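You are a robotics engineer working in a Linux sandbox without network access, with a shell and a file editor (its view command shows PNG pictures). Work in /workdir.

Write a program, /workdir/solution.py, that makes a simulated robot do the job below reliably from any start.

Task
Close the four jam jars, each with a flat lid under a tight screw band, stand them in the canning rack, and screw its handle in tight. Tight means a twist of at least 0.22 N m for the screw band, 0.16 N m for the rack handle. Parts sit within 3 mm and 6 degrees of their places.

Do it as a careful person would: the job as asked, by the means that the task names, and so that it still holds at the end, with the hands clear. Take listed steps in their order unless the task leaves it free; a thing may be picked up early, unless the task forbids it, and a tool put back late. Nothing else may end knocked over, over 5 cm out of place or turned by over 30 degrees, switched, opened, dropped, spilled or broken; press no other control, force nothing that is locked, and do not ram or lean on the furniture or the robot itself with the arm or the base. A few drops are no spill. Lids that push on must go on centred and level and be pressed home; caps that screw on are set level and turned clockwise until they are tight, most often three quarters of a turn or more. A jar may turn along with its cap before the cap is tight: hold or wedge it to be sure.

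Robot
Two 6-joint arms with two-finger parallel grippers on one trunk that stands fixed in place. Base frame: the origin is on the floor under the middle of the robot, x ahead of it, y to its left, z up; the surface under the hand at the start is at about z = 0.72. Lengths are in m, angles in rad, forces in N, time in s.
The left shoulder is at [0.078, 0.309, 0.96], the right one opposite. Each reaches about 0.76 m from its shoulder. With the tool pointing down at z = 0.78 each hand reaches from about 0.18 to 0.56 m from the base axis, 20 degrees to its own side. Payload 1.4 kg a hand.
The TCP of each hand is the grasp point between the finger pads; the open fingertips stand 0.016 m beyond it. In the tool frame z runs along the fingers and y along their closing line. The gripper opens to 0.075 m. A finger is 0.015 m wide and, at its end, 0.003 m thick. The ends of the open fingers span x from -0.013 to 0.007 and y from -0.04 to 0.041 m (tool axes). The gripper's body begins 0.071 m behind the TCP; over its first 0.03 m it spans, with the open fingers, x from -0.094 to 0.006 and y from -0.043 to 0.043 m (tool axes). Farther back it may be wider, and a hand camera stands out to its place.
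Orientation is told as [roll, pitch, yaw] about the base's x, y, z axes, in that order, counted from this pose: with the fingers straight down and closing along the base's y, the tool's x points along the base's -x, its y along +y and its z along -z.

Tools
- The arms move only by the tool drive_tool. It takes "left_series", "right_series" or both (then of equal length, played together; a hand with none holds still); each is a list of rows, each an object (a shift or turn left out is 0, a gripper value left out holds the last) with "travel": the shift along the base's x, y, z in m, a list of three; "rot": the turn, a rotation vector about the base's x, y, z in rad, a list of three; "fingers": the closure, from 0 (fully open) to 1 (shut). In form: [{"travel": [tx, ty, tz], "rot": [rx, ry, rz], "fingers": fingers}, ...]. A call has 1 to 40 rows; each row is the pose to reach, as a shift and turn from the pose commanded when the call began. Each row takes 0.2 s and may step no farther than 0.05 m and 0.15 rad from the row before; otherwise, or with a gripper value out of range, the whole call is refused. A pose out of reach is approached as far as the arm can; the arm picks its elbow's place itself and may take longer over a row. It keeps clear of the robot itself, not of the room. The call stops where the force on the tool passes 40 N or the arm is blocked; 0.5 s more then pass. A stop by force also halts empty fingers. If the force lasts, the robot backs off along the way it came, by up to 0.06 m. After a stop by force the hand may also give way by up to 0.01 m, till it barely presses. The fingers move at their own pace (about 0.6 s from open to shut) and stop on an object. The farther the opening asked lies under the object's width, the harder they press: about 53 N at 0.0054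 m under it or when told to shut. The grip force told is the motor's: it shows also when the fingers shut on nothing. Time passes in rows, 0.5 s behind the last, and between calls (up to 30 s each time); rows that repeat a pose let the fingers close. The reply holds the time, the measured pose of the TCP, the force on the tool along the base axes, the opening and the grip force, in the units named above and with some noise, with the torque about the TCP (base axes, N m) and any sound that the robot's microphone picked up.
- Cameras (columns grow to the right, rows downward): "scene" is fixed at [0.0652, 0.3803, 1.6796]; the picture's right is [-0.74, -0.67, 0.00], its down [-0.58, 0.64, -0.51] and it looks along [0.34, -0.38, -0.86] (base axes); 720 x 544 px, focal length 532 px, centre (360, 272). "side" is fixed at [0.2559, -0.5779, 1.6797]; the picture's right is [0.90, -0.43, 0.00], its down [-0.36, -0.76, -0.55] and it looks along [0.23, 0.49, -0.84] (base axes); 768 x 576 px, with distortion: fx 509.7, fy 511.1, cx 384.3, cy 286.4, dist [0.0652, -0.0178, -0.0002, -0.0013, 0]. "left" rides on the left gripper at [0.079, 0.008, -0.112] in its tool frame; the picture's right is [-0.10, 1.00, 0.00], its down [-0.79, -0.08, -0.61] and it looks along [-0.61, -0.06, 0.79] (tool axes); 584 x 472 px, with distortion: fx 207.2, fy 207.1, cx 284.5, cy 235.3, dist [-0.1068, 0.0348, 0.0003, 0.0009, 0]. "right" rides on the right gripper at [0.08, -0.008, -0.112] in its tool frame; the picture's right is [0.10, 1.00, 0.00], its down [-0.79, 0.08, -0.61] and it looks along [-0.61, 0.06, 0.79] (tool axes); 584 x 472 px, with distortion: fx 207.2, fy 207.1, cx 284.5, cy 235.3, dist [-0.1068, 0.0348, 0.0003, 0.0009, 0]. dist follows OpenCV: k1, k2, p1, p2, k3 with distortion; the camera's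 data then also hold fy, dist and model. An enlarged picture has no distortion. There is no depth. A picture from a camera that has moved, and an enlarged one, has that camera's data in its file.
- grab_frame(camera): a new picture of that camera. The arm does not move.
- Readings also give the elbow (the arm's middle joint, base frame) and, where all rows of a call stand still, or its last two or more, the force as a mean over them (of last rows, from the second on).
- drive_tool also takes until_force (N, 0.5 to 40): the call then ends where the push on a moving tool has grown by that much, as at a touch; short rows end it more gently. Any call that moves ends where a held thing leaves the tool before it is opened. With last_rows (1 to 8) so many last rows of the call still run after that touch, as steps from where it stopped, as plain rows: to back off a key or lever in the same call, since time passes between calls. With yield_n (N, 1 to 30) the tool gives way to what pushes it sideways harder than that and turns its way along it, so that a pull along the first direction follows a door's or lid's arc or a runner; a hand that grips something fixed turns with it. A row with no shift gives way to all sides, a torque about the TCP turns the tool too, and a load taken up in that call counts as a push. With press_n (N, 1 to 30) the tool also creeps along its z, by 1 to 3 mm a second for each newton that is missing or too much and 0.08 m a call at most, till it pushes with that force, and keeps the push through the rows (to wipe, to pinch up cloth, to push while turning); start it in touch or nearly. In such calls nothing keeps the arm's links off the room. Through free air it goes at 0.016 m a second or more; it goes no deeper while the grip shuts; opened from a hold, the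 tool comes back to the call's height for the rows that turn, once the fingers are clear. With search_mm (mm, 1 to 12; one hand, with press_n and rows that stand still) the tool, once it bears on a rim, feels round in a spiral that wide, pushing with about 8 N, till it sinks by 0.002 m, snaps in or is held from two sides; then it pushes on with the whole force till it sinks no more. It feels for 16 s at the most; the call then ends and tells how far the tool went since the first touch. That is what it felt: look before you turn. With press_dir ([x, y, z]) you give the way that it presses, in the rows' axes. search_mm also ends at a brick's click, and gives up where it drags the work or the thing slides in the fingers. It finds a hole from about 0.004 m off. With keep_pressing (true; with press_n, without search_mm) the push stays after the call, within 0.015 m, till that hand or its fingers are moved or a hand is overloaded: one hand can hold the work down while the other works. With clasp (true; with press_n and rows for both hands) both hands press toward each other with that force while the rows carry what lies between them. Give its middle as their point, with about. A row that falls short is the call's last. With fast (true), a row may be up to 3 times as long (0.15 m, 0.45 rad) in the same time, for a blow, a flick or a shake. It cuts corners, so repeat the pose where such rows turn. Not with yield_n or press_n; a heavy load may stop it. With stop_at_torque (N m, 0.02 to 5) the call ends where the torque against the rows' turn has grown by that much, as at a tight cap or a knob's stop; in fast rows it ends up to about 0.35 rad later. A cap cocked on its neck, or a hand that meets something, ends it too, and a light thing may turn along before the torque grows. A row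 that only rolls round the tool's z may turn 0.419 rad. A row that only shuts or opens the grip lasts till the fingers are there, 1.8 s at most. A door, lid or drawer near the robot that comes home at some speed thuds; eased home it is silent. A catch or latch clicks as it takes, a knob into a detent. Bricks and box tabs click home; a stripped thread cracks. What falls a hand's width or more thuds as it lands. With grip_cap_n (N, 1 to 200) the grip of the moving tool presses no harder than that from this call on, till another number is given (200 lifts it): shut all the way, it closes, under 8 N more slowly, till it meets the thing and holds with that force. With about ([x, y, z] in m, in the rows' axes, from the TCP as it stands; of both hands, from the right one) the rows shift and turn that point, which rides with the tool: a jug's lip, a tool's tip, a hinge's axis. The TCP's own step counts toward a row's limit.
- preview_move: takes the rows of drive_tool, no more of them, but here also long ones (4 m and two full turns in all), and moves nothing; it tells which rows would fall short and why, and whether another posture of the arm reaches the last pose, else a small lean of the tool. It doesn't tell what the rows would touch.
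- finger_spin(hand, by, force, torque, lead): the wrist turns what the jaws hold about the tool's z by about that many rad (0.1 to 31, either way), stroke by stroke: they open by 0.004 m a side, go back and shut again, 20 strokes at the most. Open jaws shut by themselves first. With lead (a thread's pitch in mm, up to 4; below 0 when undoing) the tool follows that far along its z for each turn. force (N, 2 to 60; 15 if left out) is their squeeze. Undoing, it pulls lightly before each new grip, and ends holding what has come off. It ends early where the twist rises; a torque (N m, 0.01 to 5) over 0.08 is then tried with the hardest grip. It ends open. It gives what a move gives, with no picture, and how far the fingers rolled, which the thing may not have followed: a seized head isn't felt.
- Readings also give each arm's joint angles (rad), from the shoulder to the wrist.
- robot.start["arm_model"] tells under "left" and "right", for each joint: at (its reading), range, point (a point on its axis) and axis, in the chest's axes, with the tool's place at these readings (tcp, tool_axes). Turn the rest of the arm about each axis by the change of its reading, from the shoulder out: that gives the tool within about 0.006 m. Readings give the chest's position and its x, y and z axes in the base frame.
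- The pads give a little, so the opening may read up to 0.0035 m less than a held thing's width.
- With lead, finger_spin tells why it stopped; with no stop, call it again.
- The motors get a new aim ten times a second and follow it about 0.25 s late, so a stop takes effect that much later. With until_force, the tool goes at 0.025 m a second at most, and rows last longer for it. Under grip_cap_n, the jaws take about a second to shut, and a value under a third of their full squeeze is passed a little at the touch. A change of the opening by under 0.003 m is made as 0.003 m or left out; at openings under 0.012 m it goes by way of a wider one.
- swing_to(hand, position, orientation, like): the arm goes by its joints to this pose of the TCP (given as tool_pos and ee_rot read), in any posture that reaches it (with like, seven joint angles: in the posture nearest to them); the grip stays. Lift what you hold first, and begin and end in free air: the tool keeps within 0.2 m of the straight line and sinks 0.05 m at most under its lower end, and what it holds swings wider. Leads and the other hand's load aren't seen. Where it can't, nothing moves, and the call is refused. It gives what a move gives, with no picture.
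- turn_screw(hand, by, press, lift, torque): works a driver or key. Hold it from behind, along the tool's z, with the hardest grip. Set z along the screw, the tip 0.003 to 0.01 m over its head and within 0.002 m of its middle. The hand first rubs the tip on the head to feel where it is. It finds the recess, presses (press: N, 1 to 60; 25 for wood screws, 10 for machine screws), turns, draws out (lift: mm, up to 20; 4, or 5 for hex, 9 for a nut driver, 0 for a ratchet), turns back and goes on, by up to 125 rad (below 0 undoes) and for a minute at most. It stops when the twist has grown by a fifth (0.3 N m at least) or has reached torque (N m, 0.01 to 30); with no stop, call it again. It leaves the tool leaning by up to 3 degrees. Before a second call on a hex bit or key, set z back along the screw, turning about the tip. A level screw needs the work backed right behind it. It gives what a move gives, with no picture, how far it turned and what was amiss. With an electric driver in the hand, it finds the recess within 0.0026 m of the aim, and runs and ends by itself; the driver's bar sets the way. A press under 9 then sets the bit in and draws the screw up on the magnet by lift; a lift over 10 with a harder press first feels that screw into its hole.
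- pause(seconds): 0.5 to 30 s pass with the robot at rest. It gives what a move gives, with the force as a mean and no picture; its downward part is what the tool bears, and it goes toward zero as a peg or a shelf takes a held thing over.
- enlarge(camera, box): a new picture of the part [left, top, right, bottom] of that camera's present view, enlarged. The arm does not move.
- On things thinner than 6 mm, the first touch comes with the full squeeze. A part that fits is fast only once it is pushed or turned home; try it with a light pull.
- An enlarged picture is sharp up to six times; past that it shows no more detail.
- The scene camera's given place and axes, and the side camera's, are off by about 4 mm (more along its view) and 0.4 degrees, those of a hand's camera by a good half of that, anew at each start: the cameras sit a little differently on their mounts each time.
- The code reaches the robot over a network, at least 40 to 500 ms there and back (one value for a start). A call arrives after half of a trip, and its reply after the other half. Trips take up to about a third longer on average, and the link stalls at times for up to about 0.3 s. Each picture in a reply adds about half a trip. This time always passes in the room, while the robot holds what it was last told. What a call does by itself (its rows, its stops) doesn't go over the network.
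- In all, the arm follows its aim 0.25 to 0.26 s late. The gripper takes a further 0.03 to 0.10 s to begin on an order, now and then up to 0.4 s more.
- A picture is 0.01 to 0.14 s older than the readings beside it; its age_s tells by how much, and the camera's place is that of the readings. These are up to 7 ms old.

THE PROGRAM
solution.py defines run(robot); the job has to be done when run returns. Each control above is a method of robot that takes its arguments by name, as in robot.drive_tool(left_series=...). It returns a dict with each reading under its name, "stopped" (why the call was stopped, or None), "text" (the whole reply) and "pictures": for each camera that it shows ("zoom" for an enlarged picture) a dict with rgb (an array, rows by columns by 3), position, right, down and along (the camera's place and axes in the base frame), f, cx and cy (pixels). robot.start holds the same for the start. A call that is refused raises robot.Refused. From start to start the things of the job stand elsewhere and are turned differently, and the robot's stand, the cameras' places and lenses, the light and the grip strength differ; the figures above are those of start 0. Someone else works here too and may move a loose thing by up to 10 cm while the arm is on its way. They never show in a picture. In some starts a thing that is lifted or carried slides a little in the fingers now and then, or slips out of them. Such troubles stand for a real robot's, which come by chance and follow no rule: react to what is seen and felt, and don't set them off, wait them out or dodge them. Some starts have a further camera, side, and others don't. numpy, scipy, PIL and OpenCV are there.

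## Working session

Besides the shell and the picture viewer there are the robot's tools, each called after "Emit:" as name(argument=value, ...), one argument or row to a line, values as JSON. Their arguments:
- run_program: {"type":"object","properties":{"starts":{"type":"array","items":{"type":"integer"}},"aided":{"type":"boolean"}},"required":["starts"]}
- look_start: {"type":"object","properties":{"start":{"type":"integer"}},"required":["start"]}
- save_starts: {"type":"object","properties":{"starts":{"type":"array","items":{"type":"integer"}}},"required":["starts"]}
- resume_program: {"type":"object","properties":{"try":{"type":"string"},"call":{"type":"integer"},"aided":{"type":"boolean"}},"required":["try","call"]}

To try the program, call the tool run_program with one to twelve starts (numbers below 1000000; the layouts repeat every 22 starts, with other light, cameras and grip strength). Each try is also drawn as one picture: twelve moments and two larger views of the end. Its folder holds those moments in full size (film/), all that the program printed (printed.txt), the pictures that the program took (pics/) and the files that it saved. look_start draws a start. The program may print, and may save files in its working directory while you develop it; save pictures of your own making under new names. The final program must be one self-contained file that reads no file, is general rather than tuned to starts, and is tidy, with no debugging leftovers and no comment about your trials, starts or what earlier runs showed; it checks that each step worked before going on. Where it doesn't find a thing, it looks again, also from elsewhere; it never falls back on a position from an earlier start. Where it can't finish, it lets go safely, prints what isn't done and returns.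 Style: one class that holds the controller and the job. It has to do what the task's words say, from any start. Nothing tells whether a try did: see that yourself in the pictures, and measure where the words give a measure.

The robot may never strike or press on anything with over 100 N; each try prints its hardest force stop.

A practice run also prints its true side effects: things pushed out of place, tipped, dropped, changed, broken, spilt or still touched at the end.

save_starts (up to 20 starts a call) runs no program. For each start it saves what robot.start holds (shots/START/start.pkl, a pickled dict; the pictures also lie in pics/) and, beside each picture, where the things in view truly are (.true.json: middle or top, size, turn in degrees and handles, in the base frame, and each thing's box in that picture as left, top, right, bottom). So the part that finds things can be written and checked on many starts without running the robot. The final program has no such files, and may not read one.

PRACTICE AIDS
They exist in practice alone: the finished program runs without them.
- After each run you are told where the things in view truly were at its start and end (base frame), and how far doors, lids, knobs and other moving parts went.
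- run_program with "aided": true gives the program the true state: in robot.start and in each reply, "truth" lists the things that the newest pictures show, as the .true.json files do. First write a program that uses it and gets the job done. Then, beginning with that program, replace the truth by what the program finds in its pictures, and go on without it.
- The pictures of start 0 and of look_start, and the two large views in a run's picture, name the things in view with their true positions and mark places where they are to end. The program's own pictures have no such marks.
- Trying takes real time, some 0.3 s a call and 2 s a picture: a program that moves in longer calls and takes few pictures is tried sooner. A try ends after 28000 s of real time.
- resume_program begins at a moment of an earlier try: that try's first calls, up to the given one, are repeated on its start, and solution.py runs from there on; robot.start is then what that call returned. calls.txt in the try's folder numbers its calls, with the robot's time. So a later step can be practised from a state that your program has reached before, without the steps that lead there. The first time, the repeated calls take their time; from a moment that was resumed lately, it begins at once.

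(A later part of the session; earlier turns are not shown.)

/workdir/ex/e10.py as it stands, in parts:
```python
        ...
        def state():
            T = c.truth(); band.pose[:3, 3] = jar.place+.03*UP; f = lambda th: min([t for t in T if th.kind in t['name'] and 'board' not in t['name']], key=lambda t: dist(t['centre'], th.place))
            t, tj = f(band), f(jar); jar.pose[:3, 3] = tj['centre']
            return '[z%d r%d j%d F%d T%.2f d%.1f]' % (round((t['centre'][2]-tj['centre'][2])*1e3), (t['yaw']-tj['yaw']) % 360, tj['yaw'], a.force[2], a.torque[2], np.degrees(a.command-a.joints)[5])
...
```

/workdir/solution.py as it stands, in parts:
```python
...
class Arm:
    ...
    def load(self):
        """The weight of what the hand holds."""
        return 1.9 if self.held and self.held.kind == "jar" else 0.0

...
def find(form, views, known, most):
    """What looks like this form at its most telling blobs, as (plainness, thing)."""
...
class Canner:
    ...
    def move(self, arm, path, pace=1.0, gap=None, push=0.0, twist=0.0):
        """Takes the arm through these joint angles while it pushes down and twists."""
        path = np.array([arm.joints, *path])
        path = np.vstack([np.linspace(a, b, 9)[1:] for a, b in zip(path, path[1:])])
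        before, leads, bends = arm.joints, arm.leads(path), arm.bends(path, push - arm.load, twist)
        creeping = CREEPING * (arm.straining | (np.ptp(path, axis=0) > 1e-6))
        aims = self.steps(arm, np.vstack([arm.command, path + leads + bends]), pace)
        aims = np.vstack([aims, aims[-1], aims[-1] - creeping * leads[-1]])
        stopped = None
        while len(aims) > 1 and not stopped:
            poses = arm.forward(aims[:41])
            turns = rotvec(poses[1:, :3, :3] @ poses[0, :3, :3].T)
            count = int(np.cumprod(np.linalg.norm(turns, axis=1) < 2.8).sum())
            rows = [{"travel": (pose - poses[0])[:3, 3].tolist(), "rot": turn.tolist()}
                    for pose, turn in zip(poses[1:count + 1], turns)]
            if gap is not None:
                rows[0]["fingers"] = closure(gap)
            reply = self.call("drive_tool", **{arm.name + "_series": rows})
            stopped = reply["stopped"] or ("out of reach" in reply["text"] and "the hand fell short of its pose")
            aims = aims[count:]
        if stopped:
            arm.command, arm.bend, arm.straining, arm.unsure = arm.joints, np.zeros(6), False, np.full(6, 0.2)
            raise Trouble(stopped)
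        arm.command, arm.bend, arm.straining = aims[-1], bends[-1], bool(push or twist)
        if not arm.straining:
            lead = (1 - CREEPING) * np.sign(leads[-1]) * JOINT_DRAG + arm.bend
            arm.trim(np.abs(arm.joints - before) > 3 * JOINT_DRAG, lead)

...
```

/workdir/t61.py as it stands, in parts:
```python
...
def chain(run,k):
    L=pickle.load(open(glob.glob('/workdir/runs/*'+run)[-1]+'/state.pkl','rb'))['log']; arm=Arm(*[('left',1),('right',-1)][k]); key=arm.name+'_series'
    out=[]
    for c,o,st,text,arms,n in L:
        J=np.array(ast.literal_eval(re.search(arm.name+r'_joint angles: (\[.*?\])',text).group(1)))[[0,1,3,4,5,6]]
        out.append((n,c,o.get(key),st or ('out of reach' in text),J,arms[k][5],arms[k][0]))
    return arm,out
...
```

Emit:
run_program(
  starts=[134,135,136,137,140,144,145,146,148,149,150,153],
  aided=true,
)

```text
start 134: the program ran to its end; ended at 2436 s after 853 calls; force stops 0; side effects: none; picture: runs/032_start134/film.png
truly, at the start (base frame, m): canning rack middle [0.504, -0.082, 0.737], turned 101.0 degrees; strawberry jam jar middle [0.689, 0.013, 0.753], turned -154.0 degrees; flat lid middle [0.551, 0.116, 0.747], turned -92.0 degrees; strawberry jam jar middle [0.627, 0.26, 0.769], turned 10.0 degrees; flat lid middle [0.553, 0.196, 0.747], turned -92.0 degrees; strawberry jam jar middle [0.487, -0.201, 0.748], turned -179.0 degrees; flat lid middle [0.558, -0.325, 0.747], turned -90.0 degrees; strawberry jam jar middle [0.637, -0.348, 0.769], turned 79.0 degrees; flat lid middle [0.558, -0.405, 0.747], turned -90.0 degrees; screw band middle [0.484, 0.105, 0.743], turned 0.0 degrees; screw band middle [0.483, 0.18, 0.743], turned -86.0 degrees; screw band middle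 [0.459, -0.491, 0.743], turned 141.0 degrees; screw band middle [0.38, -0.304, 0.727], turned -65.0 degrees; rack handle middle [0.708, -0.469, 0.743], turned -2.0 degrees; jam jar board middle [0.558, 0.191, 0.732], turned -92.0 degrees; jam jar board middle [0.563, -0.4, 0.733], turned -90.0 degrees
truly, at the end (base frame, m): canning rack middle [0.431, -0.13, 0.737], turned 102.0 degrees; strawberry jam jar middle [0.397, -0.183, 0.758], turned 151.0 degrees; flat lid middle [0.396, -0.182, 0.791], turned -98.0 degrees; strawberry jam jar middle [0.378, -0.098, 0.758], turned 125.0 degrees; flat lid middle [0.378, -0.098, 0.791], turned -58.0 degrees; strawberry jam jar middle [0.463, -0.078, 0.758], turned -64.0 degrees; flat lid middle [0.482, -0.165, 0.791], turned -99.0 degrees; strawberry jam jar middle [0.482, -0.165, 0.758], turned 174.0 degrees; flat lid middle [0.463, -0.078, 0.791], turned -173.0 degrees; screw band middle [0.378, -0.098, 0.788], turned 2.0 degrees; screw band middle [0.397, -0.183, 0.788], turned -61.0 degrees; screw band middle [0.482, -0.165, 0.788], turned -67.0 degrees; screw band middle [0.463, -0.078, 0.788], turned 176.0 degrees; rack handle middle [0.431, -0.13, 0.784], turned -69.0 degrees; jam jar board middle [0.563, -0.4, 0.733], turned -90.0 degrees; jam jar board middle [0.558, 0.191, 0.732], turned -92.0 degrees
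LEFT ["the handle isn't screwed in tight"] calls 853 cpu 80 troubles 10 764 the hand fell short of its pose ; 788 the hand doesn't get to the handle ; 831 the hand fell short of its pose

start 135: the program ran to its end; ended at 2228 s after 950 calls; force stops 0; side effects: none; picture: runs/032_start135/film.png
truly, at the start (base frame, m): canning rack middle [0.467, -0.06, 0.737], turned -110.0 degrees; strawberry jam jar middle [0.689, -0.028, 0.753], turned -45.0 degrees; flat lid middle [0.564, 0.147, 0.747], turned -90.0 degrees; strawberry jam jar middle [0.651, 0.302, 0.769], turned 4.0 degrees; flat lid middle [0.564, 0.227, 0.747], turned -90.0 degrees; strawberry jam jar middle [0.698, -0.253, 0.769], turned 15.0 degrees; flat lid middle [0.563, -0.264, 0.747], turned -90.0 degrees; strawberry jam jar middle [0.672, -0.36, 0.769], turned 117.0 degrees; flat lid middle [0.563, -0.344, 0.747], turned -90.0 degrees; screw band middle [0.419, 0.139, 0.739], turned -43.0 degrees; screw band middle [0.47, 0.324, 0.743], turned 27.0 degrees; screw band middle [0.404, -0.292, 0.735], turned 153.0 degrees; screw band middle [0.421, -0.392, 0.74], turned 159.0 degrees; rack handle middle [0.475, -0.465, 0.742], turned -14.0 degrees; jam jar board middle [0.569, 0.222, 0.732], turned -90.0 degrees; yellow t-shirt middle [0.571, -0.701, 0.752], its own corners (two of the hem, then the upper outer ends) [[0.484, -0.709, 0.722], [0.557, -0.696, 0.721], [0.617, -0.8, 0.721], [0.513, -0.625, 0.721]], the middle of its top edge [0.659, -0.724, 0.722], 21% lying open
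truly, at the end (base frame, m): canning rack middle [0.468, -0.059, 0.737], turned -111.0 degrees; strawberry jam jar middle [0.443, 0.0, 0.758], turned -56.0 degrees; flat lid middle [0.443, 0.0, 0.791], turned -164.0 degrees; strawberry jam jar middle [0.411, -0.083, 0.758], turned -102.0 degrees; flat lid middle [0.411, -0.083, 0.791], turned 54.0 degrees; strawberry jam jar middle [0.526, -0.033, 0.758], turned 173.0 degrees; flat lid middle [0.527, -0.033, 0.791], turned 104.0 degrees; strawberry jam jar middle [0.492, -0.116, 0.758], turned 167.0 degrees; flat lid middle [0.492, -0.117, 0.791], turned -88.0 degrees; screw band middle [0.411, -0.083, 0.788], turned -78.0 degrees; screw band middle [0.443, 0.0, 0.788], turned -18.0 degrees; screw band middle [0.492, -0.116, 0.788], turned -104.0 degrees; screw band middle [0.526, -0.033, 0.788], turned -128.0 degrees; rack handle middle [0.468, -0.059, 0.783], turned -132.0 degrees
LEFT [] calls 950 cpu 89 troubles 3 616 no handle is within reach ; 629 no handle is within reach ; 671 the hand fell short of its pose

start 136: the program ran to its end; ended at 2286 s after 925 calls; force stops 0; side effects: none; picture: runs/032_start136/film.png
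truly, at the start (base frame, m): canning rack middle [0.421, -0.066, 0.737], turned -45.0 degrees; strawberry jam jar middle [0.625, -0.082, 0.753], turned -82.0 degrees; flat lid middle [0.509, 0.157, 0.747], turned -87.0 degrees; strawberry jam jar middle [0.714, 0.245, 0.747], turned 95.0 degrees; flat lid middle [0.505, 0.237, 0.747], turned -87.0 degrees; strawberry jam jar middle [0.757, -0.403, 0.747], turned -92.0 degrees; flat lid middle [0.561, -0.3, 0.747], turned -92.0 degrees; strawberry jam jar middle [0.476, -0.499, 0.769], turned -68.0 degrees; flat lid middle [0.557, -0.38, 0.747], turned -92.0 degrees; screw band middle [0.408, 0.14, 0.743], turned -3.0 degrees; screw band middle [0.415, 0.309, 0.743], turned -62.0 degrees; screw band middle [0.452, -0.274, 0.743], turned 14.0 degrees; screw band middle [0.392, -0.374, 0.727], turned 128.0 degrees; rack handle middle [0.631, -0.427, 0.749], turned -137.0 degrees; jam jar board middle [0.51, 0.232, 0.732], turned -87.0 degrees; jam jar board middle [0.562, -0.375, 0.733], turned -92.0 degrees
truly, at the end (base frame, m): canning rack middle [0.42, -0.064, 0.737], turned -47.0 degrees; strawberry jam jar middle [0.358, -0.061, 0.758], turned -39.0 degrees; flat lid middle [0.421, -0.002, 0.791], turned -156.0 degrees; strawberry jam jar middle [0.422, -0.001, 0.758], turned 26.0 degrees; flat lid middle [0.359, -0.061, 0.791], turned -143.0 degrees; strawberry jam jar middle [0.482, -0.067, 0.758], turned -77.0 degrees; flat lid middle [0.419, -0.128, 0.791], turned 81.0 degrees; strawberry jam jar middle [0.419, -0.128, 0.758], turned 153.0 degrees; flat lid middle [0.481, -0.067, 0.791], turned -67.0 degrees; screw band middle [0.358, -0.061, 0.788], turned -136.0 degrees; screw band middle [0.422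, -0.001, 0.788], turned 151.0 degrees; screw band middle [0.482, -0.067, 0.788], turned 54.0 degrees; screw band middle [0.419, -0.128, 0.788], turned -43.0 degrees; rack handle middle [0.42, -0.064, 0.783], turned 117.0 degrees
LEFT [] calls 925 cpu 97 troubles 2 110 the jar isn't where it was

start 137: the program ran to its end; ended at 2381 s after 812 calls; force stops 0; side effects: none; picture: runs/032_start137/film.png
truly, at the start (base frame, m): canning rack middle [0.569, -0.024, 0.737], turned -12.0 degrees; strawberry jam jar middle [0.646, 0.147, 0.769], turned 168.0 degrees; flat lid middle [0.556, 0.191, 0.747], turned -97.0 degrees; strawberry jam jar middle [0.486, 0.255, 0.769], turned -34.0 degrees; flat lid middle [0.566, 0.271, 0.747], turned -97.0 degrees; strawberry jam jar middle [0.581, -0.407, 0.769], turned -18.0 degrees; flat lid middle [0.492, -0.226, 0.747], turned -87.0 degrees; strawberry jam jar middle [0.706, -0.291, 0.748], turned 96.0 degrees; flat lid middle [0.497, -0.306, 0.747], turned -87.0 degrees; screw band middle [0.382, 0.051, 0.727], turned 75.0 degrees; screw band middle [0.49, 0.352, 0.743], turned -95.0 degrees; screw band middle [0.328, -0.301, 0.727], turned -132.0 degrees; screw band middle [0.414, -0.311, 0.743], turned -87.0 degrees; rack handle middle [0.428, -0.21, 0.749], turned 56.0 degrees; jam jar board middle [0.502, -0.301, 0.733], turned -87.0 degrees; jam jar board middle [0.571, 0.265, 0.732], turned -97.0 degrees
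truly, at the end (base frame, m): canning rack middle [0.569, -0.024, 0.737], turned -12.0 degrees; strawberry jam jar middle [0.368, 0.125, 0.748], turned -128.0 degrees; flat lid middle [0.294, 0.245, 0.786], turned 135.0 degrees; strawberry jam jar middle [0.293, 0.245, 0.753], turned -139.0 degrees; flat lid middle [0.342, 0.145, 0.748], turned -128.0 degrees; strawberry jam jar middle [0.305, -0.407, 0.753], turned 11.0 degrees; flat lid middle [0.29, -0.196, 0.786], turned -16.0 degrees; strawberry jam jar middle [0.29, -0.195, 0.753], turned 5.0 degrees; flat lid middle [0.305, -0.407, 0.786], turned -79.0 degrees; screw band middle [0.344, 0.144, 0.748], turned -128.0 degrees; screw band middle [0.293, 0.245, 0.783], turned -133.0 degrees; screw band middle [0.29, -0.195, 0.783], turned 171.0 degrees; screw band middle [0.305, -0.407, 0.783], turned 2.0 degrees; rack handle middle [0.432, -0.213, 0.749], turned -17.0 degrees
LEFT ["1 jars aren't closed tight", "4 jars aren't in the rack", "the handle isn't screwed in tight"] calls 812 cpu 533 troubles 8 560 stopped in row 6 (left hand): the held thing left  ; 599 stopped in row 31 (left hand): the held thing left ; 635 the jar isn't where it was ; 677 the jar isn't where it should be ; 714 a jar isn't seen ; 745 a jar isn't seen

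start 140: the program ran to its end; ended at 2390 s after 895 calls; force stops 0; side effects: none; picture: runs/032_start140/film.png
truly, at the start (base frame, m): canning rack middle [0.468, -0.02, 0.737], turned -15.0 degrees; strawberry jam jar middle [0.675, 0.115, 0.76], turned 145.0 degrees; flat lid middle [0.558, 0.205, 0.747], turned -90.0 degrees; strawberry jam jar middle [0.702, 0.259, 0.769], turned -14.0 degrees; flat lid middle [0.558, 0.285, 0.747], turned -90.0 degrees; strawberry jam jar middle [0.593, -0.394, 0.769], turned -65.0 degrees; flat lid middle [0.558, -0.225, 0.747], turned -90.0 degrees; strawberry jam jar middle [0.628, -0.288, 0.769], turned -88.0 degrees; flat lid middle [0.558, -0.305, 0.747], turned -90.0 degrees; screw band middle [0.404, 0.206, 0.736], turned -164.0 degrees; screw band middle [0.443, 0.323, 0.743], turned 165.0 degrees; screw band middle [0.475, -0.225, 0.743], turned -90.0 degrees; screw band middle [0.38, -0.244, 0.727], turned -101.0 degrees; rack handle middle [0.507, -0.438, 0.743], turned -54.0 degrees; jam jar board middle [0.563, 0.28, 0.732], turned -90.0 degrees; jam jar board middle [0.563, -0.3, 0.733], turned -90.0 degrees
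truly, at the end (base frame, m): canning rack middle [0.466, -0.021, 0.737], turned -16.0 degrees; strawberry jam jar middle [0.52, 0.01, 0.758], turned 171.0 degrees; flat lid middle [0.519, 0.011, 0.791], turned -163.0 degrees; strawberry jam jar middle [0.435, 0.034, 0.758], turned 98.0 degrees; flat lid middle [0.435, 0.035, 0.791], turned 58.0 degrees; strawberry jam jar middle [0.411, -0.052, 0.758], turned -13.0 degrees; flat lid middle [0.411, -0.051, 0.791], turned 157.0 degrees; strawberry jam jar middle [0.494, -0.075, 0.758], turned -166.0 degrees; flat lid middle [0.495, -0.076, 0.791], turned 108.0 degrees; screw band middle [0.435, 0.034, 0.788], turned -7.0 degrees; screw band middle [0.52, 0.01, 0.788], turned 62.0 degrees; screw band middle [0.411, -0.052, 0.788], turned -159.0 degrees; screw band middle [0.494, -0.075, 0.788], turned -13.0 degrees; rack handle middle [0.466, -0.021, 0.783], turned -65.0 degrees
LEFT [] calls 895 cpu 61 troubles 1

start 144: the program ran to its end; ended at 2293 s after 968 calls; force stops 0; side effects: none; picture: runs/032_start144/film.png
truly, at the start (base frame, m): canning rack middle [0.595, -0.113, 0.737], turned -17.0 degrees; strawberry jam jar middle [0.659, 0.081, 0.769], turned 159.0 degrees; flat lid middle [0.558, 0.105, 0.747], turned -90.0 degrees; strawberry jam jar middle [0.699, 0.197, 0.769], turned 10.0 degrees; flat lid middle [0.558, 0.185, 0.747], turned -90.0 degrees; strawberry jam jar middle [0.72, -0.319, 0.759], turned -19.0 degrees; flat lid middle [0.531, -0.346, 0.747], turned -87.0 degrees; strawberry jam jar middle [0.67, -0.459, 0.769], turned -177.0 degrees; flat lid middle [0.535, -0.426, 0.747], turned -87.0 degrees; screw band middle [0.416, 0.065, 0.738], turned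 -110.0 degrees; screw band middle [0.58, 0.264, 0.743], turned 6.0 degrees; screw band middle [0.355, -0.367, 0.727], turned -132.0 degrees; screw band middle [0.361, -0.465, 0.727], turned -134.0 degrees; rack handle middle [0.472, -0.529, 0.749], turned 111.0 degrees; jam jar board middle [0.563, 0.18, 0.732], turned -90.0 degrees; jam jar board middle [0.54, -0.42, 0.733], turned -87.0 degrees
truly, at the end (base frame, m): canning rack middle [0.596, -0.097, 0.737], turned -33.0 degrees; strawberry jam jar middle [0.535, -0.11, 0.758], turned 89.0 degrees; flat lid middle [0.535, -0.111, 0.791], turned -39.0 degrees; strawberry jam jar middle [0.607, -0.158, 0.758], turned 34.0 degrees; flat lid middle [0.607, -0.157, 0.791], turned -149.0 degrees; strawberry jam jar middle [0.657, -0.085, 0.758], turned 129.0 degrees; flat lid middle [0.657, -0.085, 0.791], turned -42.0 degrees; strawberry jam jar middle [0.584, -0.035, 0.758], turned 23.0 degrees; flat lid middle [0.583, -0.035, 0.791], turned 72.0 degrees; screw band middle [0.607, -0.158, 0.788], turned -35.0 degrees; screw band middle [0.535, -0.11, 0.788], turned -66.0 degrees; screw band middle [0.657, -0.085, 0.788], turned 97.0 degrees; screw band middle [0.584, -0.035, 0.788], turned 154.0 degrees; rack handle middle [0.596, -0.097, 0.783], turned -176.0 degrees
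LEFT [] calls 968 cpu 102 troubles 1

start 145: the program ran to its end; ended at 2276 s after 963 calls; force stops 0; side effects: none; picture: runs/032_start145/film.png
truly, at the start (base frame, m): canning rack middle [0.461, -0.065, 0.737], turned -11.0 degrees; strawberry jam jar middle [0.639, 0.036, 0.747], turned -171.0 degrees; flat lid middle [0.548, 0.147, 0.747], turned -83.0 degrees; strawberry jam jar middle [0.649, 0.281, 0.769], turned -38.0 degrees; flat lid middle [0.538, 0.227, 0.747], turned -83.0 degrees; strawberry jam jar middle [0.683, -0.319, 0.769], turned 9.0 degrees; flat lid middle [0.543, -0.291, 0.747], turned -95.0 degrees; strawberry jam jar middle [0.652, -0.449, 0.769], turned -9.0 degrees; flat lid middle [0.535, -0.371, 0.747], turned -95.0 degrees; screw band middle [0.39, 0.124, 0.735], turned 87.0 degrees; screw band middle [0.441, 0.307, 0.743], turned -137.0 degrees; screw band middle [0.46, -0.284, 0.743], turned -95.0 degrees; screw band middle [0.371, -0.338, 0.727], turned -46.0 degrees; rack handle middle [0.454, -0.49, 0.743], turned -84.0 degrees; jam jar board middle [0.544, 0.222, 0.732], turned -83.0 degrees; jam jar board middle [0.541, -0.366, 0.733], turned -95.0 degrees
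truly, at the end (base frame, m): canning rack middle [0.461, -0.064, 0.737], turned -12.0 degrees; strawberry jam jar middle [0.426, -0.012, 0.758], turned -10.0 degrees; flat lid middle [0.409, -0.098, 0.791], turned 19.0 degrees; strawberry jam jar middle [0.409, -0.098, 0.758], turned 135.0 degrees; flat lid middle [0.426, -0.012, 0.791], turned -159.0 degrees; strawberry jam jar middle [0.514, -0.031, 0.758], turned 139.0 degrees; flat lid middle [0.514, -0.03, 0.791], turned 142.0 degrees; strawberry jam jar middle [0.494, -0.118, 0.758], turned 128.0 degrees; flat lid middle [0.494, -0.118, 0.791], turned 148.0 degrees; screw band middle [0.426, -0.012, 0.788], turned 15.0 degrees; screw band middle [0.409, -0.098, 0.788], turned -44.0 degrees; screw band middle [0.514, -0.031, 0.788], turned -38.0 degrees; screw band middle [0.494, -0.118, 0.788], turned -13.0 degrees; rack handle middle [0.461, -0.064, 0.783], turned -90.0 degrees
LEFT [] calls 963 cpu 85 troubles 3 589 stopped in row 8 (left hand): the held thing left

start 146: the program ran to its end; ended at 2128 s after 864 calls; force stops 0; side effects: none; picture: runs/032_start146/film.png
truly, at the start (base frame, m): canning rack middle [0.441, -0.139, 0.737], turned -93.0 degrees; strawberry jam jar middle [0.669, 0.062, 0.769], turned -37.0 degrees; flat lid middle [0.551, 0.083, 0.747], turned -80.0 degrees; strawberry jam jar middle [0.575, 0.253, 0.769], turned -150.0 degrees; flat lid middle [0.537, 0.162, 0.747], turned -80.0 degrees; strawberry jam jar middle [0.757, -0.405, 0.747], turned 89.0 degrees; flat lid middle [0.558, -0.325, 0.747], turned -90.0 degrees; strawberry jam jar middle [0.648, -0.494, 0.769], turned -108.0 degrees; flat lid middle [0.558, -0.405, 0.747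], turned -90.0 degrees; screw band middle [0.43, 0.067, 0.743], turned 10.0 degrees; screw band middle [0.425, 0.149, 0.743], turned -138.0 degrees; screw band middle [0.403, -0.322, 0.736], turned -66.0 degrees; screw band middle [0.418, -0.492, 0.741], turned -138.0 degrees; rack handle middle [0.543, -0.515, 0.744], turned -92.0 degrees; jam jar board middle [0.563, -0.4, 0.733], turned -90.0 degrees; jam jar board middle [0.543, 0.158, 0.732], turned -80.0 degrees
truly, at the end (base frame, m): canning rack middle [0.441, -0.141, 0.737], turned -92.0 degrees; strawberry jam jar middle [0.399, -0.096, 0.758], turned -53.0 degrees; flat lid middle [0.395, -0.183, 0.791], turned -96.0 degrees; strawberry jam jar middle [0.395, -0.182, 0.758], turned -99.0 degrees; flat lid middle [0.398, -0.096, 0.791], turned -73.0 degrees; strawberry jam jar middle [0.488, -0.099, 0.758], turned 95.0 degrees; flat lid middle [0.482, -0.187, 0.791], turned 86.0 degrees; strawberry jam jar middle [0.482, -0.188, 0.758], turned 120.0 degrees; flat lid middle [0.488, -0.099, 0.791], turned 71.0 degrees; screw band middle [0.399, -0.096, 0.788], turned -18.0 degrees; screw band middle [0.395, -0.182, 0.788], turned 136.0 degrees; screw band middle [0.482, -0.188, 0.788], turned -175.0 degrees; screw band middle [0.488, -0.099, 0.788], turned 6.0 degrees; rack handle middle [0.441, -0.141, 0.783], turned 85.0 degrees
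LEFT [] calls 864 cpu 91 troubles 1 108 stopped in row 7 (left hand): the held thing left

start 148: the program ran to its end; ended at 2265 s after 940 calls; force stops 0; side effects: none; picture: runs/032_start148/film.png
truly, at the start (base frame, m): canning rack middle [0.499, -0.012, 0.737], turned -89.0 degrees; strawberry jam jar middle [0.691, 0.02, 0.753], turned -111.0 degrees; flat lid middle [0.538, 0.197, 0.747], turned -93.0 degrees; strawberry jam jar middle [0.664, 0.25, 0.769], turned -46.0 degrees; flat lid middle [0.543, 0.277, 0.747], turned -93.0 degrees; strawberry jam jar middle [0.617, -0.318, 0.769], turned -8.0 degrees; flat lid middle [0.553, -0.247, 0.747], turned -108.0 degrees; strawberry jam jar middle [0.706, -0.419, 0.748], turned 75.0 degrees; flat lid middle [0.529, -0.323, 0.747], turned -108.0 degrees; screw band middle [0.382, 0.154, 0.736], turned -26.0 degrees; screw band middle [0.419, 0.32, 0.743], turned -113.0 degrees; screw band middle [0.45, -0.213, 0.743], turned 127.0 degrees; screw band middle [0.445, -0.325, 0.743], turned 175.0 degrees; rack handle middle [0.375, -0.462, 0.733], turned -97.0 degrees; jam jar board middle [0.547, 0.271, 0.732], turned -93.0 degrees; jam jar board middle [0.535, -0.32, 0.733], turned -108.0 degrees
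truly, at the end (base frame, m): canning rack middle [0.5, -0.013, 0.737], turned -90.0 degrees; strawberry jam jar middle [0.544, 0.031, 0.758], turned -62.0 degrees; flat lid middle [0.456, 0.031, 0.791], turned 89.0 degrees; strawberry jam jar middle [0.455, 0.031, 0.758], turned -92.0 degrees; flat lid middle [0.544, 0.031, 0.791], turned 153.0 degrees; strawberry jam jar middle [0.455, -0.057, 0.758], turned 156.0 degrees; flat lid middle [0.542, -0.057, 0.791], turned -83.0 degrees; strawberry jam jar middle [0.543, -0.057, 0.758], turned -134.0 degrees; flat lid middle [0.454, -0.057, 0.791], turned 164.0 degrees; screw band middle [0.544, 0.031, 0.788], turned 49.0 degrees; screw band middle [0.455, 0.031, 0.788], turned -7.0 degrees; screw band middle [0.543, -0.057, 0.788], turned -125.0 degrees; screw band middle [0.455, -0.057, 0.788], turned 158.0 degrees; rack handle middle [0.5, -0.013, 0.783], turned 45.0 degrees
LEFT [] calls 940 cpu 75 troubles 1 889 the hand fell short of its pose

start 149: the program ran to its end; ended at 2385 s after 816 calls; force stops 0; side effects: jj jar0 on the floor; picture: runs/032_start149/film.png
truly, at the start (base frame, m): canning rack middle [0.573, -0.058, 0.737], turned -65.0 degrees; strawberry jam jar middle [0.732, 0.141, 0.747], turned 87.0 degrees; flat lid middle [0.54, 0.163, 0.747], turned -91.0 degrees; strawberry jam jar middle [0.443, 0.329, 0.769], turned 39.0 degrees; flat lid middle [0.541, 0.243, 0.747], turned -91.0 degrees; strawberry jam jar middle [0.657, -0.257, 0.769], turned -25.0 degrees; flat lid middle [0.55, -0.268, 0.747], turned -90.0 degrees; strawberry jam jar middle [0.613, -0.533, 0.747], turned 177.0 degrees; flat lid middle [0.55, -0.348, 0.747], turned -90.0 degrees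; screw band middle [0.37, 0.086, 0.727], turned -172.0 degrees; screw band middle [0.458, 0.244, 0.743], turned -91.0 degrees; screw band middle [0.393, -0.293, 0.736], turned 172.0 degrees; screw band middle [0.431, -0.375, 0.743], turned 164.0 degrees; rack handle middle [0.536, -0.419, 0.749], turned 101.0 degrees; jam jar board middle [0.546, 0.238, 0.732], turned -91.0 degrees; jam jar board middle [0.555, -0.343, 0.733], turned -90.0 degrees
truly, at the end (base frame, m): canning rack middle [0.573, -0.058, 0.737], turned -65.0 degrees; strawberry jam jar middle [0.05, 0.979, 0.028], turned 86.0 degrees; flat lid middle [0.358, 0.281, 0.786], turned 3.0 degrees; strawberry jam jar middle [0.294, 0.232, 0.753], turned 108.0 degrees; flat lid middle [0.294, 0.232, 0.786], turned 143.0 degrees; strawberry jam jar middle [0.295, -0.357, 0.753], turned -161.0 degrees; flat lid middle [0.55, -0.268, 0.747], turned -90.0 degrees; strawberry jam jar middle [0.358, 0.281, 0.753], turned 180.0 degrees; flat lid middle [0.296, -0.357, 0.786], turned -126.0 degrees; screw band middle [0.294, 0.232, 0.783], turned 170.0 degrees; screw band middle [0.358, 0.281, 0.783], turned 129.0 degrees; screw band middle [0.295, -0.357, 0.783], turned -34.0 degrees; screw band middle [0.431, -0.375, 0.743], turned 164.0 degrees; rack handle middle [0.537, -0.416, 0.749], turned 91.0 degrees
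LEFT ["1 jars aren't closed tight", "4 jars aren't in the rack", "the handle isn't screwed in tight"] calls 816 cpu 503 troubles 11 130 the jar isn't where it was ; 163 stopped in row 27 (right hand): the held thing lef ; 250 the hand doesn't get to the band ; 590 a jar isn't seen ; 624 a jar isn't seen ; 656 a jar isn't seen

start 150: the program ran to its end; ended at 2073 s after 885 calls; force stops 0; side effects: none; picture: runs/032_start150/film.png
truly, at the start (base frame, m): canning rack middle [0.504, -0.172, 0.737], turned -175.0 degrees; strawberry jam jar middle [0.676, -0.055, 0.753], turned -83.0 degrees; flat lid middle [0.558, 0.055, 0.747], turned -90.0 degrees; strawberry jam jar middle [0.55, 0.225, 0.769], turned 117.0 degrees; flat lid middle [0.558, 0.135, 0.747], turned -90.0 degrees; strawberry jam jar middle [0.682, -0.362, 0.769], turned 8.0 degrees; flat lid middle [0.558, -0.375, 0.747], turned -90.0 degrees; strawberry jam jar middle [0.638, -0.534, 0.769], turned -118.0 degrees; flat lid middle [0.558, -0.455, 0.747], turned -90.0 degrees; screw band middle [0.416, 0.001, 0.736], turned 142.0 degrees; screw band middle [0.406, 0.149, 0.737], turned -109.0 degrees; screw band middle [0.376, -0.419, 0.727], turned -15.0 degrees; screw band middle [0.438, -0.549, 0.743], turned -54.0 degrees; rack handle middle [0.496, -0.347, 0.749], turned 20.0 degrees; jam jar board middle [0.563, 0.13, 0.732], turned -90.0 degrees
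truly, at the end (base frame, m): canning rack middle [0.504, -0.17, 0.737], turned -176.0 degrees; strawberry jam jar middle [0.463, -0.218, 0.758], turned 70.0 degrees; flat lid middle [0.462, -0.218, 0.791], turned 151.0 degrees; strawberry jam jar middle [0.457, -0.128, 0.758], turned 160.0 degrees; flat lid middle [0.457, -0.129, 0.791], turned 99.0 degrees; strawberry jam jar middle [0.55, -0.211, 0.758], turned 136.0 degrees; flat lid middle [0.55, -0.211, 0.791], turned 85.0 degrees; strawberry jam jar middle [0.544, -0.123, 0.758], turned 126.0 degrees; flat lid middle [0.544, -0.124, 0.791], turned 37.0 degrees; screw band middle [0.457, -0.128, 0.788], turned -120.0 degrees; screw band middle [0.463, -0.218, 0.788], turned -112.0 degrees; screw band middle [0.544, -0.123, 0.788], turned 54.0 degrees; screw band middle [0.55, -0.211, 0.788], turned 103.0 degrees; rack handle middle [0.504, -0.17, 0.783], turned -128.0 degrees
LEFT [] calls 885 cpu 58 troubles 0

start 153: the program ran to its end; ended at 2103 s after 873 calls; force stops 0; side effects: none; picture: runs/032_start153/film.png
truly, at the start (base frame, m): canning rack middle [0.455, -0.117, 0.737], turned 93.0 degrees; strawberry jam jar middle [0.682, -0.006, 0.753], turned -154.0 degrees; flat lid middle [0.558, 0.105, 0.747], turned -90.0 degrees; strawberry jam jar middle [0.575, 0.283, 0.769], turned 10.0 degrees; flat lid middle [0.558, 0.185, 0.747], turned -90.0 degrees; strawberry jam jar middle [0.538, -0.6, 0.747], turned -1.0 degrees; flat lid middle [0.549, -0.334, 0.747], turned -89.0 degrees; strawberry jam jar middle [0.685, -0.405, 0.769], turned 7.0 degrees; flat lid middle [0.551, -0.413, 0.747], turned -89.0 degrees; screw band middle [0.421, 0.061, 0.738],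 turned -36.0 degrees; screw band middle [0.443, 0.238, 0.743], turned -5.0 degrees; screw band middle [0.466, -0.371, 0.743], turned -128.0 degrees; screw band middle [0.444, -0.465, 0.743], turned -163.0 degrees; rack handle middle [0.57, -0.478, 0.749], turned -80.0 degrees; jam jar board middle [0.556, -0.408, 0.733], turned -89.0 degrees; yellow t-shirt middle [0.571, -0.751, 0.752], its own corners (two of the hem, then the upper outer ends) [[0.484, -0.759, 0.722], [0.557, -0.746, 0.721], [0.617, -0.85, 0.721], [0.513, -0.675, 0.721]], the middle of its top edge [0.659, -0.774, 0.722], 21% lying open
truly, at the end (base frame, m): canning rack middle [0.454, -0.116, 0.737], turned 93.0 degrees; strawberry jam jar middle [0.413, -0.163, 0.758], turned -93.0 degrees; flat lid middle [0.413, -0.164, 0.791], turned 155.0 degrees; strawberry jam jar middle [0.407, -0.074, 0.758], turned 138.0 degrees; flat lid middle [0.407, -0.074, 0.791], turned -174.0 degrees; strawberry jam jar middle [0.501, -0.159, 0.758], turned -2.0 degrees; flat lid middle [0.501, -0.159, 0.791], turned 30.0 degrees; strawberry jam jar middle [0.495, -0.07, 0.758], turned -159.0 degrees; flat lid middle [0.496, -0.07, 0.791], turned 111.0 degrees; screw band middle [0.407, -0.074, 0.788], turned 145.0 degrees; screw band middle [0.413, -0.163, 0.788], turned -43.0 degrees; screw band middle [0.501, -0.159, 0.788], turned -136.0 degrees; screw band middle [0.495, -0.07, 0.788], turned -24.0 degrees; rack handle middle [0.454, -0.116, 0.783], turned -125.0 degrees
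LEFT [] calls 873 cpu 95 troubles 0
```

```bash
cd /workdir; lg(){ awk -v a=$2 -v b=$3 '$1>=a && $1<=b' runs/032_start$1/log.txt | cut -c1-170 | sed 's/   */ /g'; }; lg 134 700 860; echo; lg 135 600 700
```

```text
710 settle 11 1.1 [ 0.5 -0.09 0.83]
711 grasp right handle [ 0.501 -0.084 0.787] gap 30.6 lean 8 to axis 7
721 turn 180 False tilt 8 0.3 0.7 0.7 0.7 0.6 0.7 0.5 0.4 0.6 T 0.05
727 sight handle 2.4 v1 moved 0.2 0.3 0.9 err 0.7 -0.6 0.4 | rack 0.0 0.0 -49.0
729 grasp right handle [ 0.501 -0.084 0.786] gap 30.8 lean 8 to axis 7
739 turn 180 False tilt 7 0.5 0.5 0.5 0.6 0.7 0.7 0.6 0.6 0.5 T 0.05
745 sight handle 2.4 v1 moved 0.2 -0.1 1.3 err 0.9 -0.7 1.3 | rack 0.0 0.0 -48.0
750 grasp right handle [ 0.501 -0.084 0.786] gap 31.1 lean 8 to axis 7
760 turn 180 False tilt 8 0.4 0.7 0.5 0.5 0.9 0.7 0.8 0.4 0.6 T 0.06
764 !! the hand fell short of its pose @screw_in/regrip/take/travel
772 survey 3 views 0s missing [0, 0, 0, 0]
772 step 2203.2 [3, 3, 3, 3]
775 sight handle 2.3 v1 moved 0.3 0.4 0.5 err 1.2 -0.3 -0.0 | rack 0.0 0.0 -48.0
788 settle 12 22.7 [ 0.5 -0.09 0.85]
788 grasp right handle [ 0.501 -0.084 0.785] gap 55.8 lean 8 to axis 7
788 !! the hand doesn't get to the handle @screw_in/regrip/take/grasp/grasp
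803 survey 5 views 7s missing [0, 0, 0, 0]
803 new handle [ 0.499 -0.085 0.786] err -1.0 -2.1 1.1 | rack 0.0 0.0 -48.0
803 step 2309.8 [3, 3, 3, 3]
806 sight handle 2.0 v1 moved 2.9 1.0 0.3 err 1.9 -1.1 1.5 | rack 0.0 0.0 -48.0
819 settle 12 5.9 [ 0.5 -0.09 0.83]
820 grasp right handle [ 0.502 -0.084 0.786] gap 30.9 lean 7 to axis 7
830 turn 180 False tilt 7 0.2 0.6 0.5 0.7 0.8 0.5 0.6 0.2 0.8 T -0.02
831 !! the hand fell short of its pose @screw_in/release/relax

602 grip jar 2 1.7 slid -1.7 -0.4 0.6 0.3deg err -0.1 0.5 -1.2 tilt 1/1 | lid 1.0 1.0 33.0 t1 | band 1.0 0.0 30.0 t1
603 sight rack 2.0 v1 moved -0.0 0.0 -0.3 err -0.1 -0.1
611 settle 7 0.6 [ 0.42 -0.09 0.83]
612 insert 29.5 36.5 34.5 31.7 37.0 36.9 36.9 34.6 20.9
616 sight jar 2 1.9 v1 moved -0.5 0.2 0.1 cap 30.1 err -0.3 1.3 -0.9 | lid 0.0 1.0 33.0 | band 0.0 0.0 30.0
616 step 1456.2 [3, 3, 3, 3]
616 !! no handle is within reach @mount/fetch
629 survey 5 views 8s missing [0, 0, 0, 0]
629 new handle [ 0.478 -0.471 0.741] err -6.2 0.6 -1.3 tilt 98/98
629 step 1486.3 [3, 3, 3, 3]
629 !! no handle is within reach @mount/fetch
650 survey 9 views 14s missing [0, 0, 0, 0]
650 new handle [ 0.478 -0.47 0.738] err -6.7 1.7 -4.0 tilt 91/98
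650 step 1547.3 [3, 3, 3, 3]
652 sight handle 2.4 v1 moved 0.5 0.5 -1.9 err -6.1 2.2 -5.9 tilt 89/98
657 grasp right handle [ 0.478 -0.47 0.736] gap 30.8 lean 24 to axis 83
660 grip handle 2.3 slid -2.5 0.8 1.9 0.6deg err 0.1 5.6 -1.5 tilt 2/10
670 gauge v7 foot moved -0.7 -13.9 1.8 tilt 10.5/10 relerr -0.5 0.1 -1.7
671 insert 25.8
671 !! the hand fell short of its pose @mount/insert/insert/hover/guide
679 survey 3 views 0s missing [0, 0, 0, 0]
679 old handle [ 0.478 -0.47 0.736] err -8.9 3.6 -1.2 tilt 91/91
679 step 1616.0 [3, 3, 3, 3]
681 grip handle 2.5 slid 0.7 1.8 -1.7 1.2deg err -3.5 2.1 -0.2 tilt 85/84
686 sight handle 2.7 v1 moved -3.5 0.3 1.7 err -4.0 2.3 2.2 tilt 89/84
686 step 1631.1 [3, 3, 3, 3]
688 sight handle 2.3 v1 moved -0.8 -0.2 -1.6 err -4.8 2.1 0.5 tilt 83/84
691 grasp right handle [ 0.323 -0.3 0.734] gap 30.8 lean 15 to axis 67
694 grip handle 2.3 slid -0.3 0.6 1.3 0.3deg err -0.8 0.2 -1.4 tilt 1/3
```

```bash
cd /workdir; cat > t73.py <<'E'
import pickle,sys,glob,numpy as np
from solution import *
np.set_printoptions(precision=3,suppress=True,linewidth=200)
r,k,a,b=sys.argv[1],int(sys.argv[2]),int(sys.argv[3]),int(sys.argv[4])
for c,arg,st,text,A,n in pickle.load(open(glob.glob('runs/*'+r)[-1]+'/state.pkl','rb'))['log']:
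    if a<=n<=b:
        q,P,F,T,g,cmd=A[k]; print(n,c[:5],'q',q,'cmd',cmd,'p',P[:3,3],'F',F.round(0),'%.0f'%(g*1e3),(text[max(0,text.find('out of reach')-90):text.find('out of reach')+150].replace('\n',' ') if 'out of reach' in text else ''), st or '')
E
python3 t73.py 032_start134 1 759 790; python3 t73.py 032_start134 1 829 834;  python3 t73.py 032_start135 1 670 672; python3 t73.py 032_start148 1 887 890; tail -n 5 runs/032_start134/calls.txt | cut -c1-200
```

```text
759 drive q [0.43  1.032 0.868 1.184 1.693 1.183] cmd [0.429 1.063 0.935 1.105 1.696 0.896] p [ 0.497 -0.082  0.824] F [-3. -1.  8.] 31  
760 drive q [0.424 1.017 0.894 1.208 1.7   1.471] cmd [0.423 1.044 0.971 1.124 1.719 1.185] p [ 0.498 -0.082  0.824] F [2. 1. 9.] 31  
761 drive q [0.424 1.045 0.824 1.258 1.698 1.471] cmd [0.42  1.024 1.009 1.147 1.73  1.478] p [ 0.501 -0.081  0.829] F [ 4.  2. -1.] 31  
762 drive q [0.425 1.045 0.824 1.268 1.7   1.47 ] cmd [0.419 0.99  0.898 1.212 1.7   1.471] p [ 0.499 -0.082  0.83 ] F [-1. -0. -0.] 56  
763 drive q [0.429 1.161 0.471 1.475 1.7   1.47 ] cmd [0.419 0.99  0.898 1.212 1.7   1.471] p [ 0.515 -0.074  0.861] F [ 2.  1. -0.] 56  
764 drive q [0.428 1.165 0.428 1.461 1.7   1.47 ] cmd [0.428 1.085 0.63  1.428 1.699 1.47 ] p [ 0.525 -0.069  0.87 ] F [-5. -3. -1.] 56 429, 1.164, 0.0, 0.428, 1.461, 1.7, 1.47] right_elbow: [0.299, -0.191, 1.0641] right hand out of reach, approached as far as the arm can: row 1 (row 1: joint 4 at its end (1 is at the shoulder); short by 0.013 m and 0.035 rad) right joints  
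765 pause q [0.428 1.164 0.428 1.46  1.7   1.47 ] cmd [0.428 1.165 0.428 1.461 1.7   1.47 ] p [ 0.525 -0.069  0.87 ] F [-3. -2. -0.] 56  
766 pause q [0.429 1.164 0.428 1.46  1.7   1.47 ] cmd [0.428 1.165 0.428 1.461 1.7   1.47 ] p [ 0.525 -0.069  0.87 ] F [-3. -1.  0.] 56  
767 drive q [0.429 1.172 0.455 1.471 1.7   1.47 ] cmd [0.428 1.165 0.428 1.461 1.7   1.47 ] p [ 0.517 -0.073  0.86 ] F [ 2.  1. -0.] 75  
768 drive q [0.425 0.921 0.81  1.459 1.7   1.47 ] cmd [0.428 1.165 0.428 1.461 1.7   1.47 ] p [ 0.47  -0.094  0.892] F [-1. -0. -0.] 75  
769 drive q [-1.222  0.129  1.799  1.168  1.677 -0.019] cmd [0.421 0.897 0.805 1.392 1.699 1.467] p [ 0.141 -0.559  0.947] F [ 1. -3.  1.] 75  
773 drive q [ 0.236  0.686  1.253  1.136  1.501 -1.326] cmd [-1.21   0.113  1.794  1.182  1.615 -0.   ] p [ 0.494 -0.233  0.886] F [-2. -1.  0.] 56  
774 drive q [ 0.519  0.803  1.138  1.112  1.459 -1.569] cmd [-1.21   0.113  1.794  1.182  1.615 -0.   ] p [ 0.487 -0.092  0.863] F [-5. -2. -0.] 56  
776 drive q [ 0.513  0.812  1.182  1.078  1.456 -1.566] cmd [ 0.515  0.951  0.874  1.277  1.446 -1.577] p [ 0.483 -0.095  0.848] F [-6. -3. 11.] 55  
777 drive q [ 0.515  0.773  1.255  1.005  1.456 -1.564] cmd [ 0.505  1.001  0.985  1.151  1.441 -1.578] p [ 0.483 -0.095  0.846] F [-5. -2.  8.] 55  
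778 drive q [ 0.514  0.768  1.325  0.889  1.457 -1.566] cmd [ 0.507  0.939  1.091  1.083  1.442 -1.573] p [ 0.49  -0.091  0.833] F [-2. -1. -0.] 56  
779 drive q [ 0.513  0.734  1.399  0.794  1.457 -1.566] cmd [ 0.507  0.898  1.167  1.006  1.442 -1.571] p [ 0.493 -0.089  0.831] F [-2. -1.  0.] 56  
780 drive q [ 0.513  0.698  1.471  0.717  1.456 -1.566] cmd [ 0.507  0.841  1.273  0.893  1.443 -1.571] p [ 0.493 -0.09   0.831] F [-1. -1. -0.] 56  
781 drive q [ 0.514  0.667  1.518  0.663  1.456 -1.566] cmd [ 0.507  0.795  1.36   0.801  1.443 -1.571] p [ 0.494 -0.089  0.834] F [-1. -0.  0.] 56  
782 drive q [ 0.514  0.641  1.572  0.613  1.456 -1.566] cmd [ 0.507  0.759  1.43   0.727  1.443 -1.571] p [ 0.491 -0.091  0.834] F [-1. -1. -1.] 56  
783 drive q [ 0.513  0.618  1.595  0.579  1.456 -1.566] cmd [ 0.507  0.735  1.479  0.673  1.443 -1.571] p [ 0.494 -0.089  0.84 ] F [-2. -0.  1.] 56  
784 drive q [ 0.513  0.598  1.629  0.535  1.454 -1.567] cmd [ 0.507  0.713  1.523  0.624  1.443 -1.571] p [ 0.495 -0.088  0.842] F [-1. -0.  0.] 56  
785 drive q [ 0.514  0.582  1.655  0.499  1.456 -1.567] cmd [ 0.507  0.699  1.553  0.59   1.443 -1.571] p [ 0.496 -0.088  0.844] F [ 0. -0.  1.] 56  
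786 drive q [ 0.514  0.571  1.677  0.468  1.456 -1.567] cmd [ 0.506  0.682  1.589  0.547  1.443 -1.571] p [ 0.496 -0.087  0.845] F [-2. -1.  0.] 56  
787 drive q [ 0.512  0.559  1.695  0.439  1.454 -1.567] cmd [ 0.506  0.668  1.619  0.511  1.443 -1.571] p [ 0.498 -0.087  0.847] F [-2. -0.  0.] 56  
788 drive q [ 0.512  0.547  1.717  0.408  1.454 -1.567] cmd [ 0.506  0.658  1.643  0.481  1.443 -1.571] p [ 0.499 -0.086  0.849] F [-1.  0.  0.] 56  
789 pause q [ 0.512  0.547  1.716  0.408  1.454 -1.567] cmd [ 0.506  0.647  1.666  0.451  1.443 -1.571] p [ 0.499 -0.086  0.849] F [-2. -1.  1.] 56  
790 pause q [ 0.512  0.547  1.716  0.408  1.454 -1.567] cmd [ 0.506  0.647  1.666  0.451  1.443 -1.571] p [ 0.499 -0.086  0.849] F [-1. -1.  0.] 56  
829 drive q [0.43  1.113 0.691 1.311 1.679 1.117] cmd [0.429 1.071 0.901 1.125 1.688 0.826] p [ 0.497 -0.08   0.83 ] F [2. 0. 3.] 31  
830 drive q [0.423 1.103 0.712 1.34  1.688 1.395] cmd [0.422 1.051 0.938 1.141 1.712 1.114] p [ 0.498 -0.081  0.83 ] F [-6. -4.  1.] 31  
831 drive q [0.424 1.227 0.462 1.46  1.689 1.401] cmd [0.418 1.03  0.978 1.162 1.726 1.406] p [ 0.51  -0.076  0.832] F [-8. -4. -1.] 31  1.227, 0.0, 0.463, 1.461, 1.689, 1.401] right_elbow: [0.3049, -0.1891, 1.049] right hand out of reach, approached as far as the arm can: row 4 (row 4: joint 4 at its end (1 is at the shoulder); short by 0.009 m and 0.0 rad) right joints al 
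832 pause q [0.423 1.229 0.456 1.459 1.691 1.4  ] cmd [0.424 1.227 0.462 1.46  1.689 1.401] p [ 0.511 -0.075  0.832] F [-5. -2. -2.] 31  
833 pause q [0.423 1.229 0.456 1.459 1.691 1.4  ] cmd [0.424 1.227 0.462 1.46  1.689 1.401] p [ 0.511 -0.075  0.832] F [-5. -3. -2.] 31  
834 drive q [0.419 1.008 0.857 1.337 1.707 1.41 ] cmd [0.424 1.227 0.462 1.46  1.689 1.401] p [ 0.479 -0.095  0.84 ] F [  4.   2. -13.] 31  
670 drive q [ 0.223  0.577  2.194 -0.887  0.49  -0.241] cmd [ 0.225  0.582  2.191 -0.892  0.481 -0.244] p [ 0.474 -0.075  0.884] F [ 1.  0. -0.] 31  
671 drive q [ 0.204  0.871  2.19  -1.511  0.442  0.059] cmd [ 0.225  0.582  2.191 -0.892  0.481 -0.244] p [ 0.471 -0.073  0.848] F [-1.  0.  1.] 31 2, 0.871, 0.0, 2.19, -1.511, 0.442, 0.059] right_elbow: [0.2771, -0.255, 1.13] right hand out of reach, approached as far as the arm can: row 26 (row 26: joint 4 at its end (1 is at the shoulder); short by 0.004 m and 0.035 rad) right joint 
672 pause q [ 0.203  0.871  2.189 -1.511  0.442  0.059] cmd [ 0.204  0.871  2.19  -1.511  0.442  0.059] p [ 0.471 -0.073  0.848] F [-2. -1.  1.] 31  
887 drive q [-1.166  0.184  1.713  1.267  1.585  0.042] cmd [-1.168  0.188  1.716  1.262  1.586  0.045] p [ 0.159 -0.553  0.957] F [-0.  0. -1.] 44  
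888 drive q [-1.166  0.184  1.713  1.267  1.585  0.042] cmd [-1.168  0.188  1.716  1.262  1.586  0.045] p [ 0.159 -0.553  0.957] F [ 1. -0.  1.] 44  
889 drive q [-1.166  0.184  1.713  1.267  1.585  0.042] cmd [-1.168  0.188  1.716  1.262  1.586  0.045] p [ 0.159 -0.553  0.957] F [-0. -0.  1.] 44 , 1.255, 0.0, 0.356, 1.312, 1.068, -1.121] left_elbow: [0.2929, 0.1621, 1.0418] left hand out of reach, approached as far as the arm can: row 6 (row 6: the arm can't take that pose from this posture; short by 0.008 m and 0.0 rad) right_tool 
890 pause q [-1.166  0.184  1.713  1.267  1.585  0.042] cmd [-1.168  0.188  1.716  1.262  1.586  0.045] p [ 0.159 -0.553  0.957] F [-0. -1. -1.] 44  
849 2427.8 s drive_tool
850 2430.4 s drive_tool
851 2432.2 s drive_tool
852 2434.7 s drive_tool
853 2435.9 s drive_tool
```

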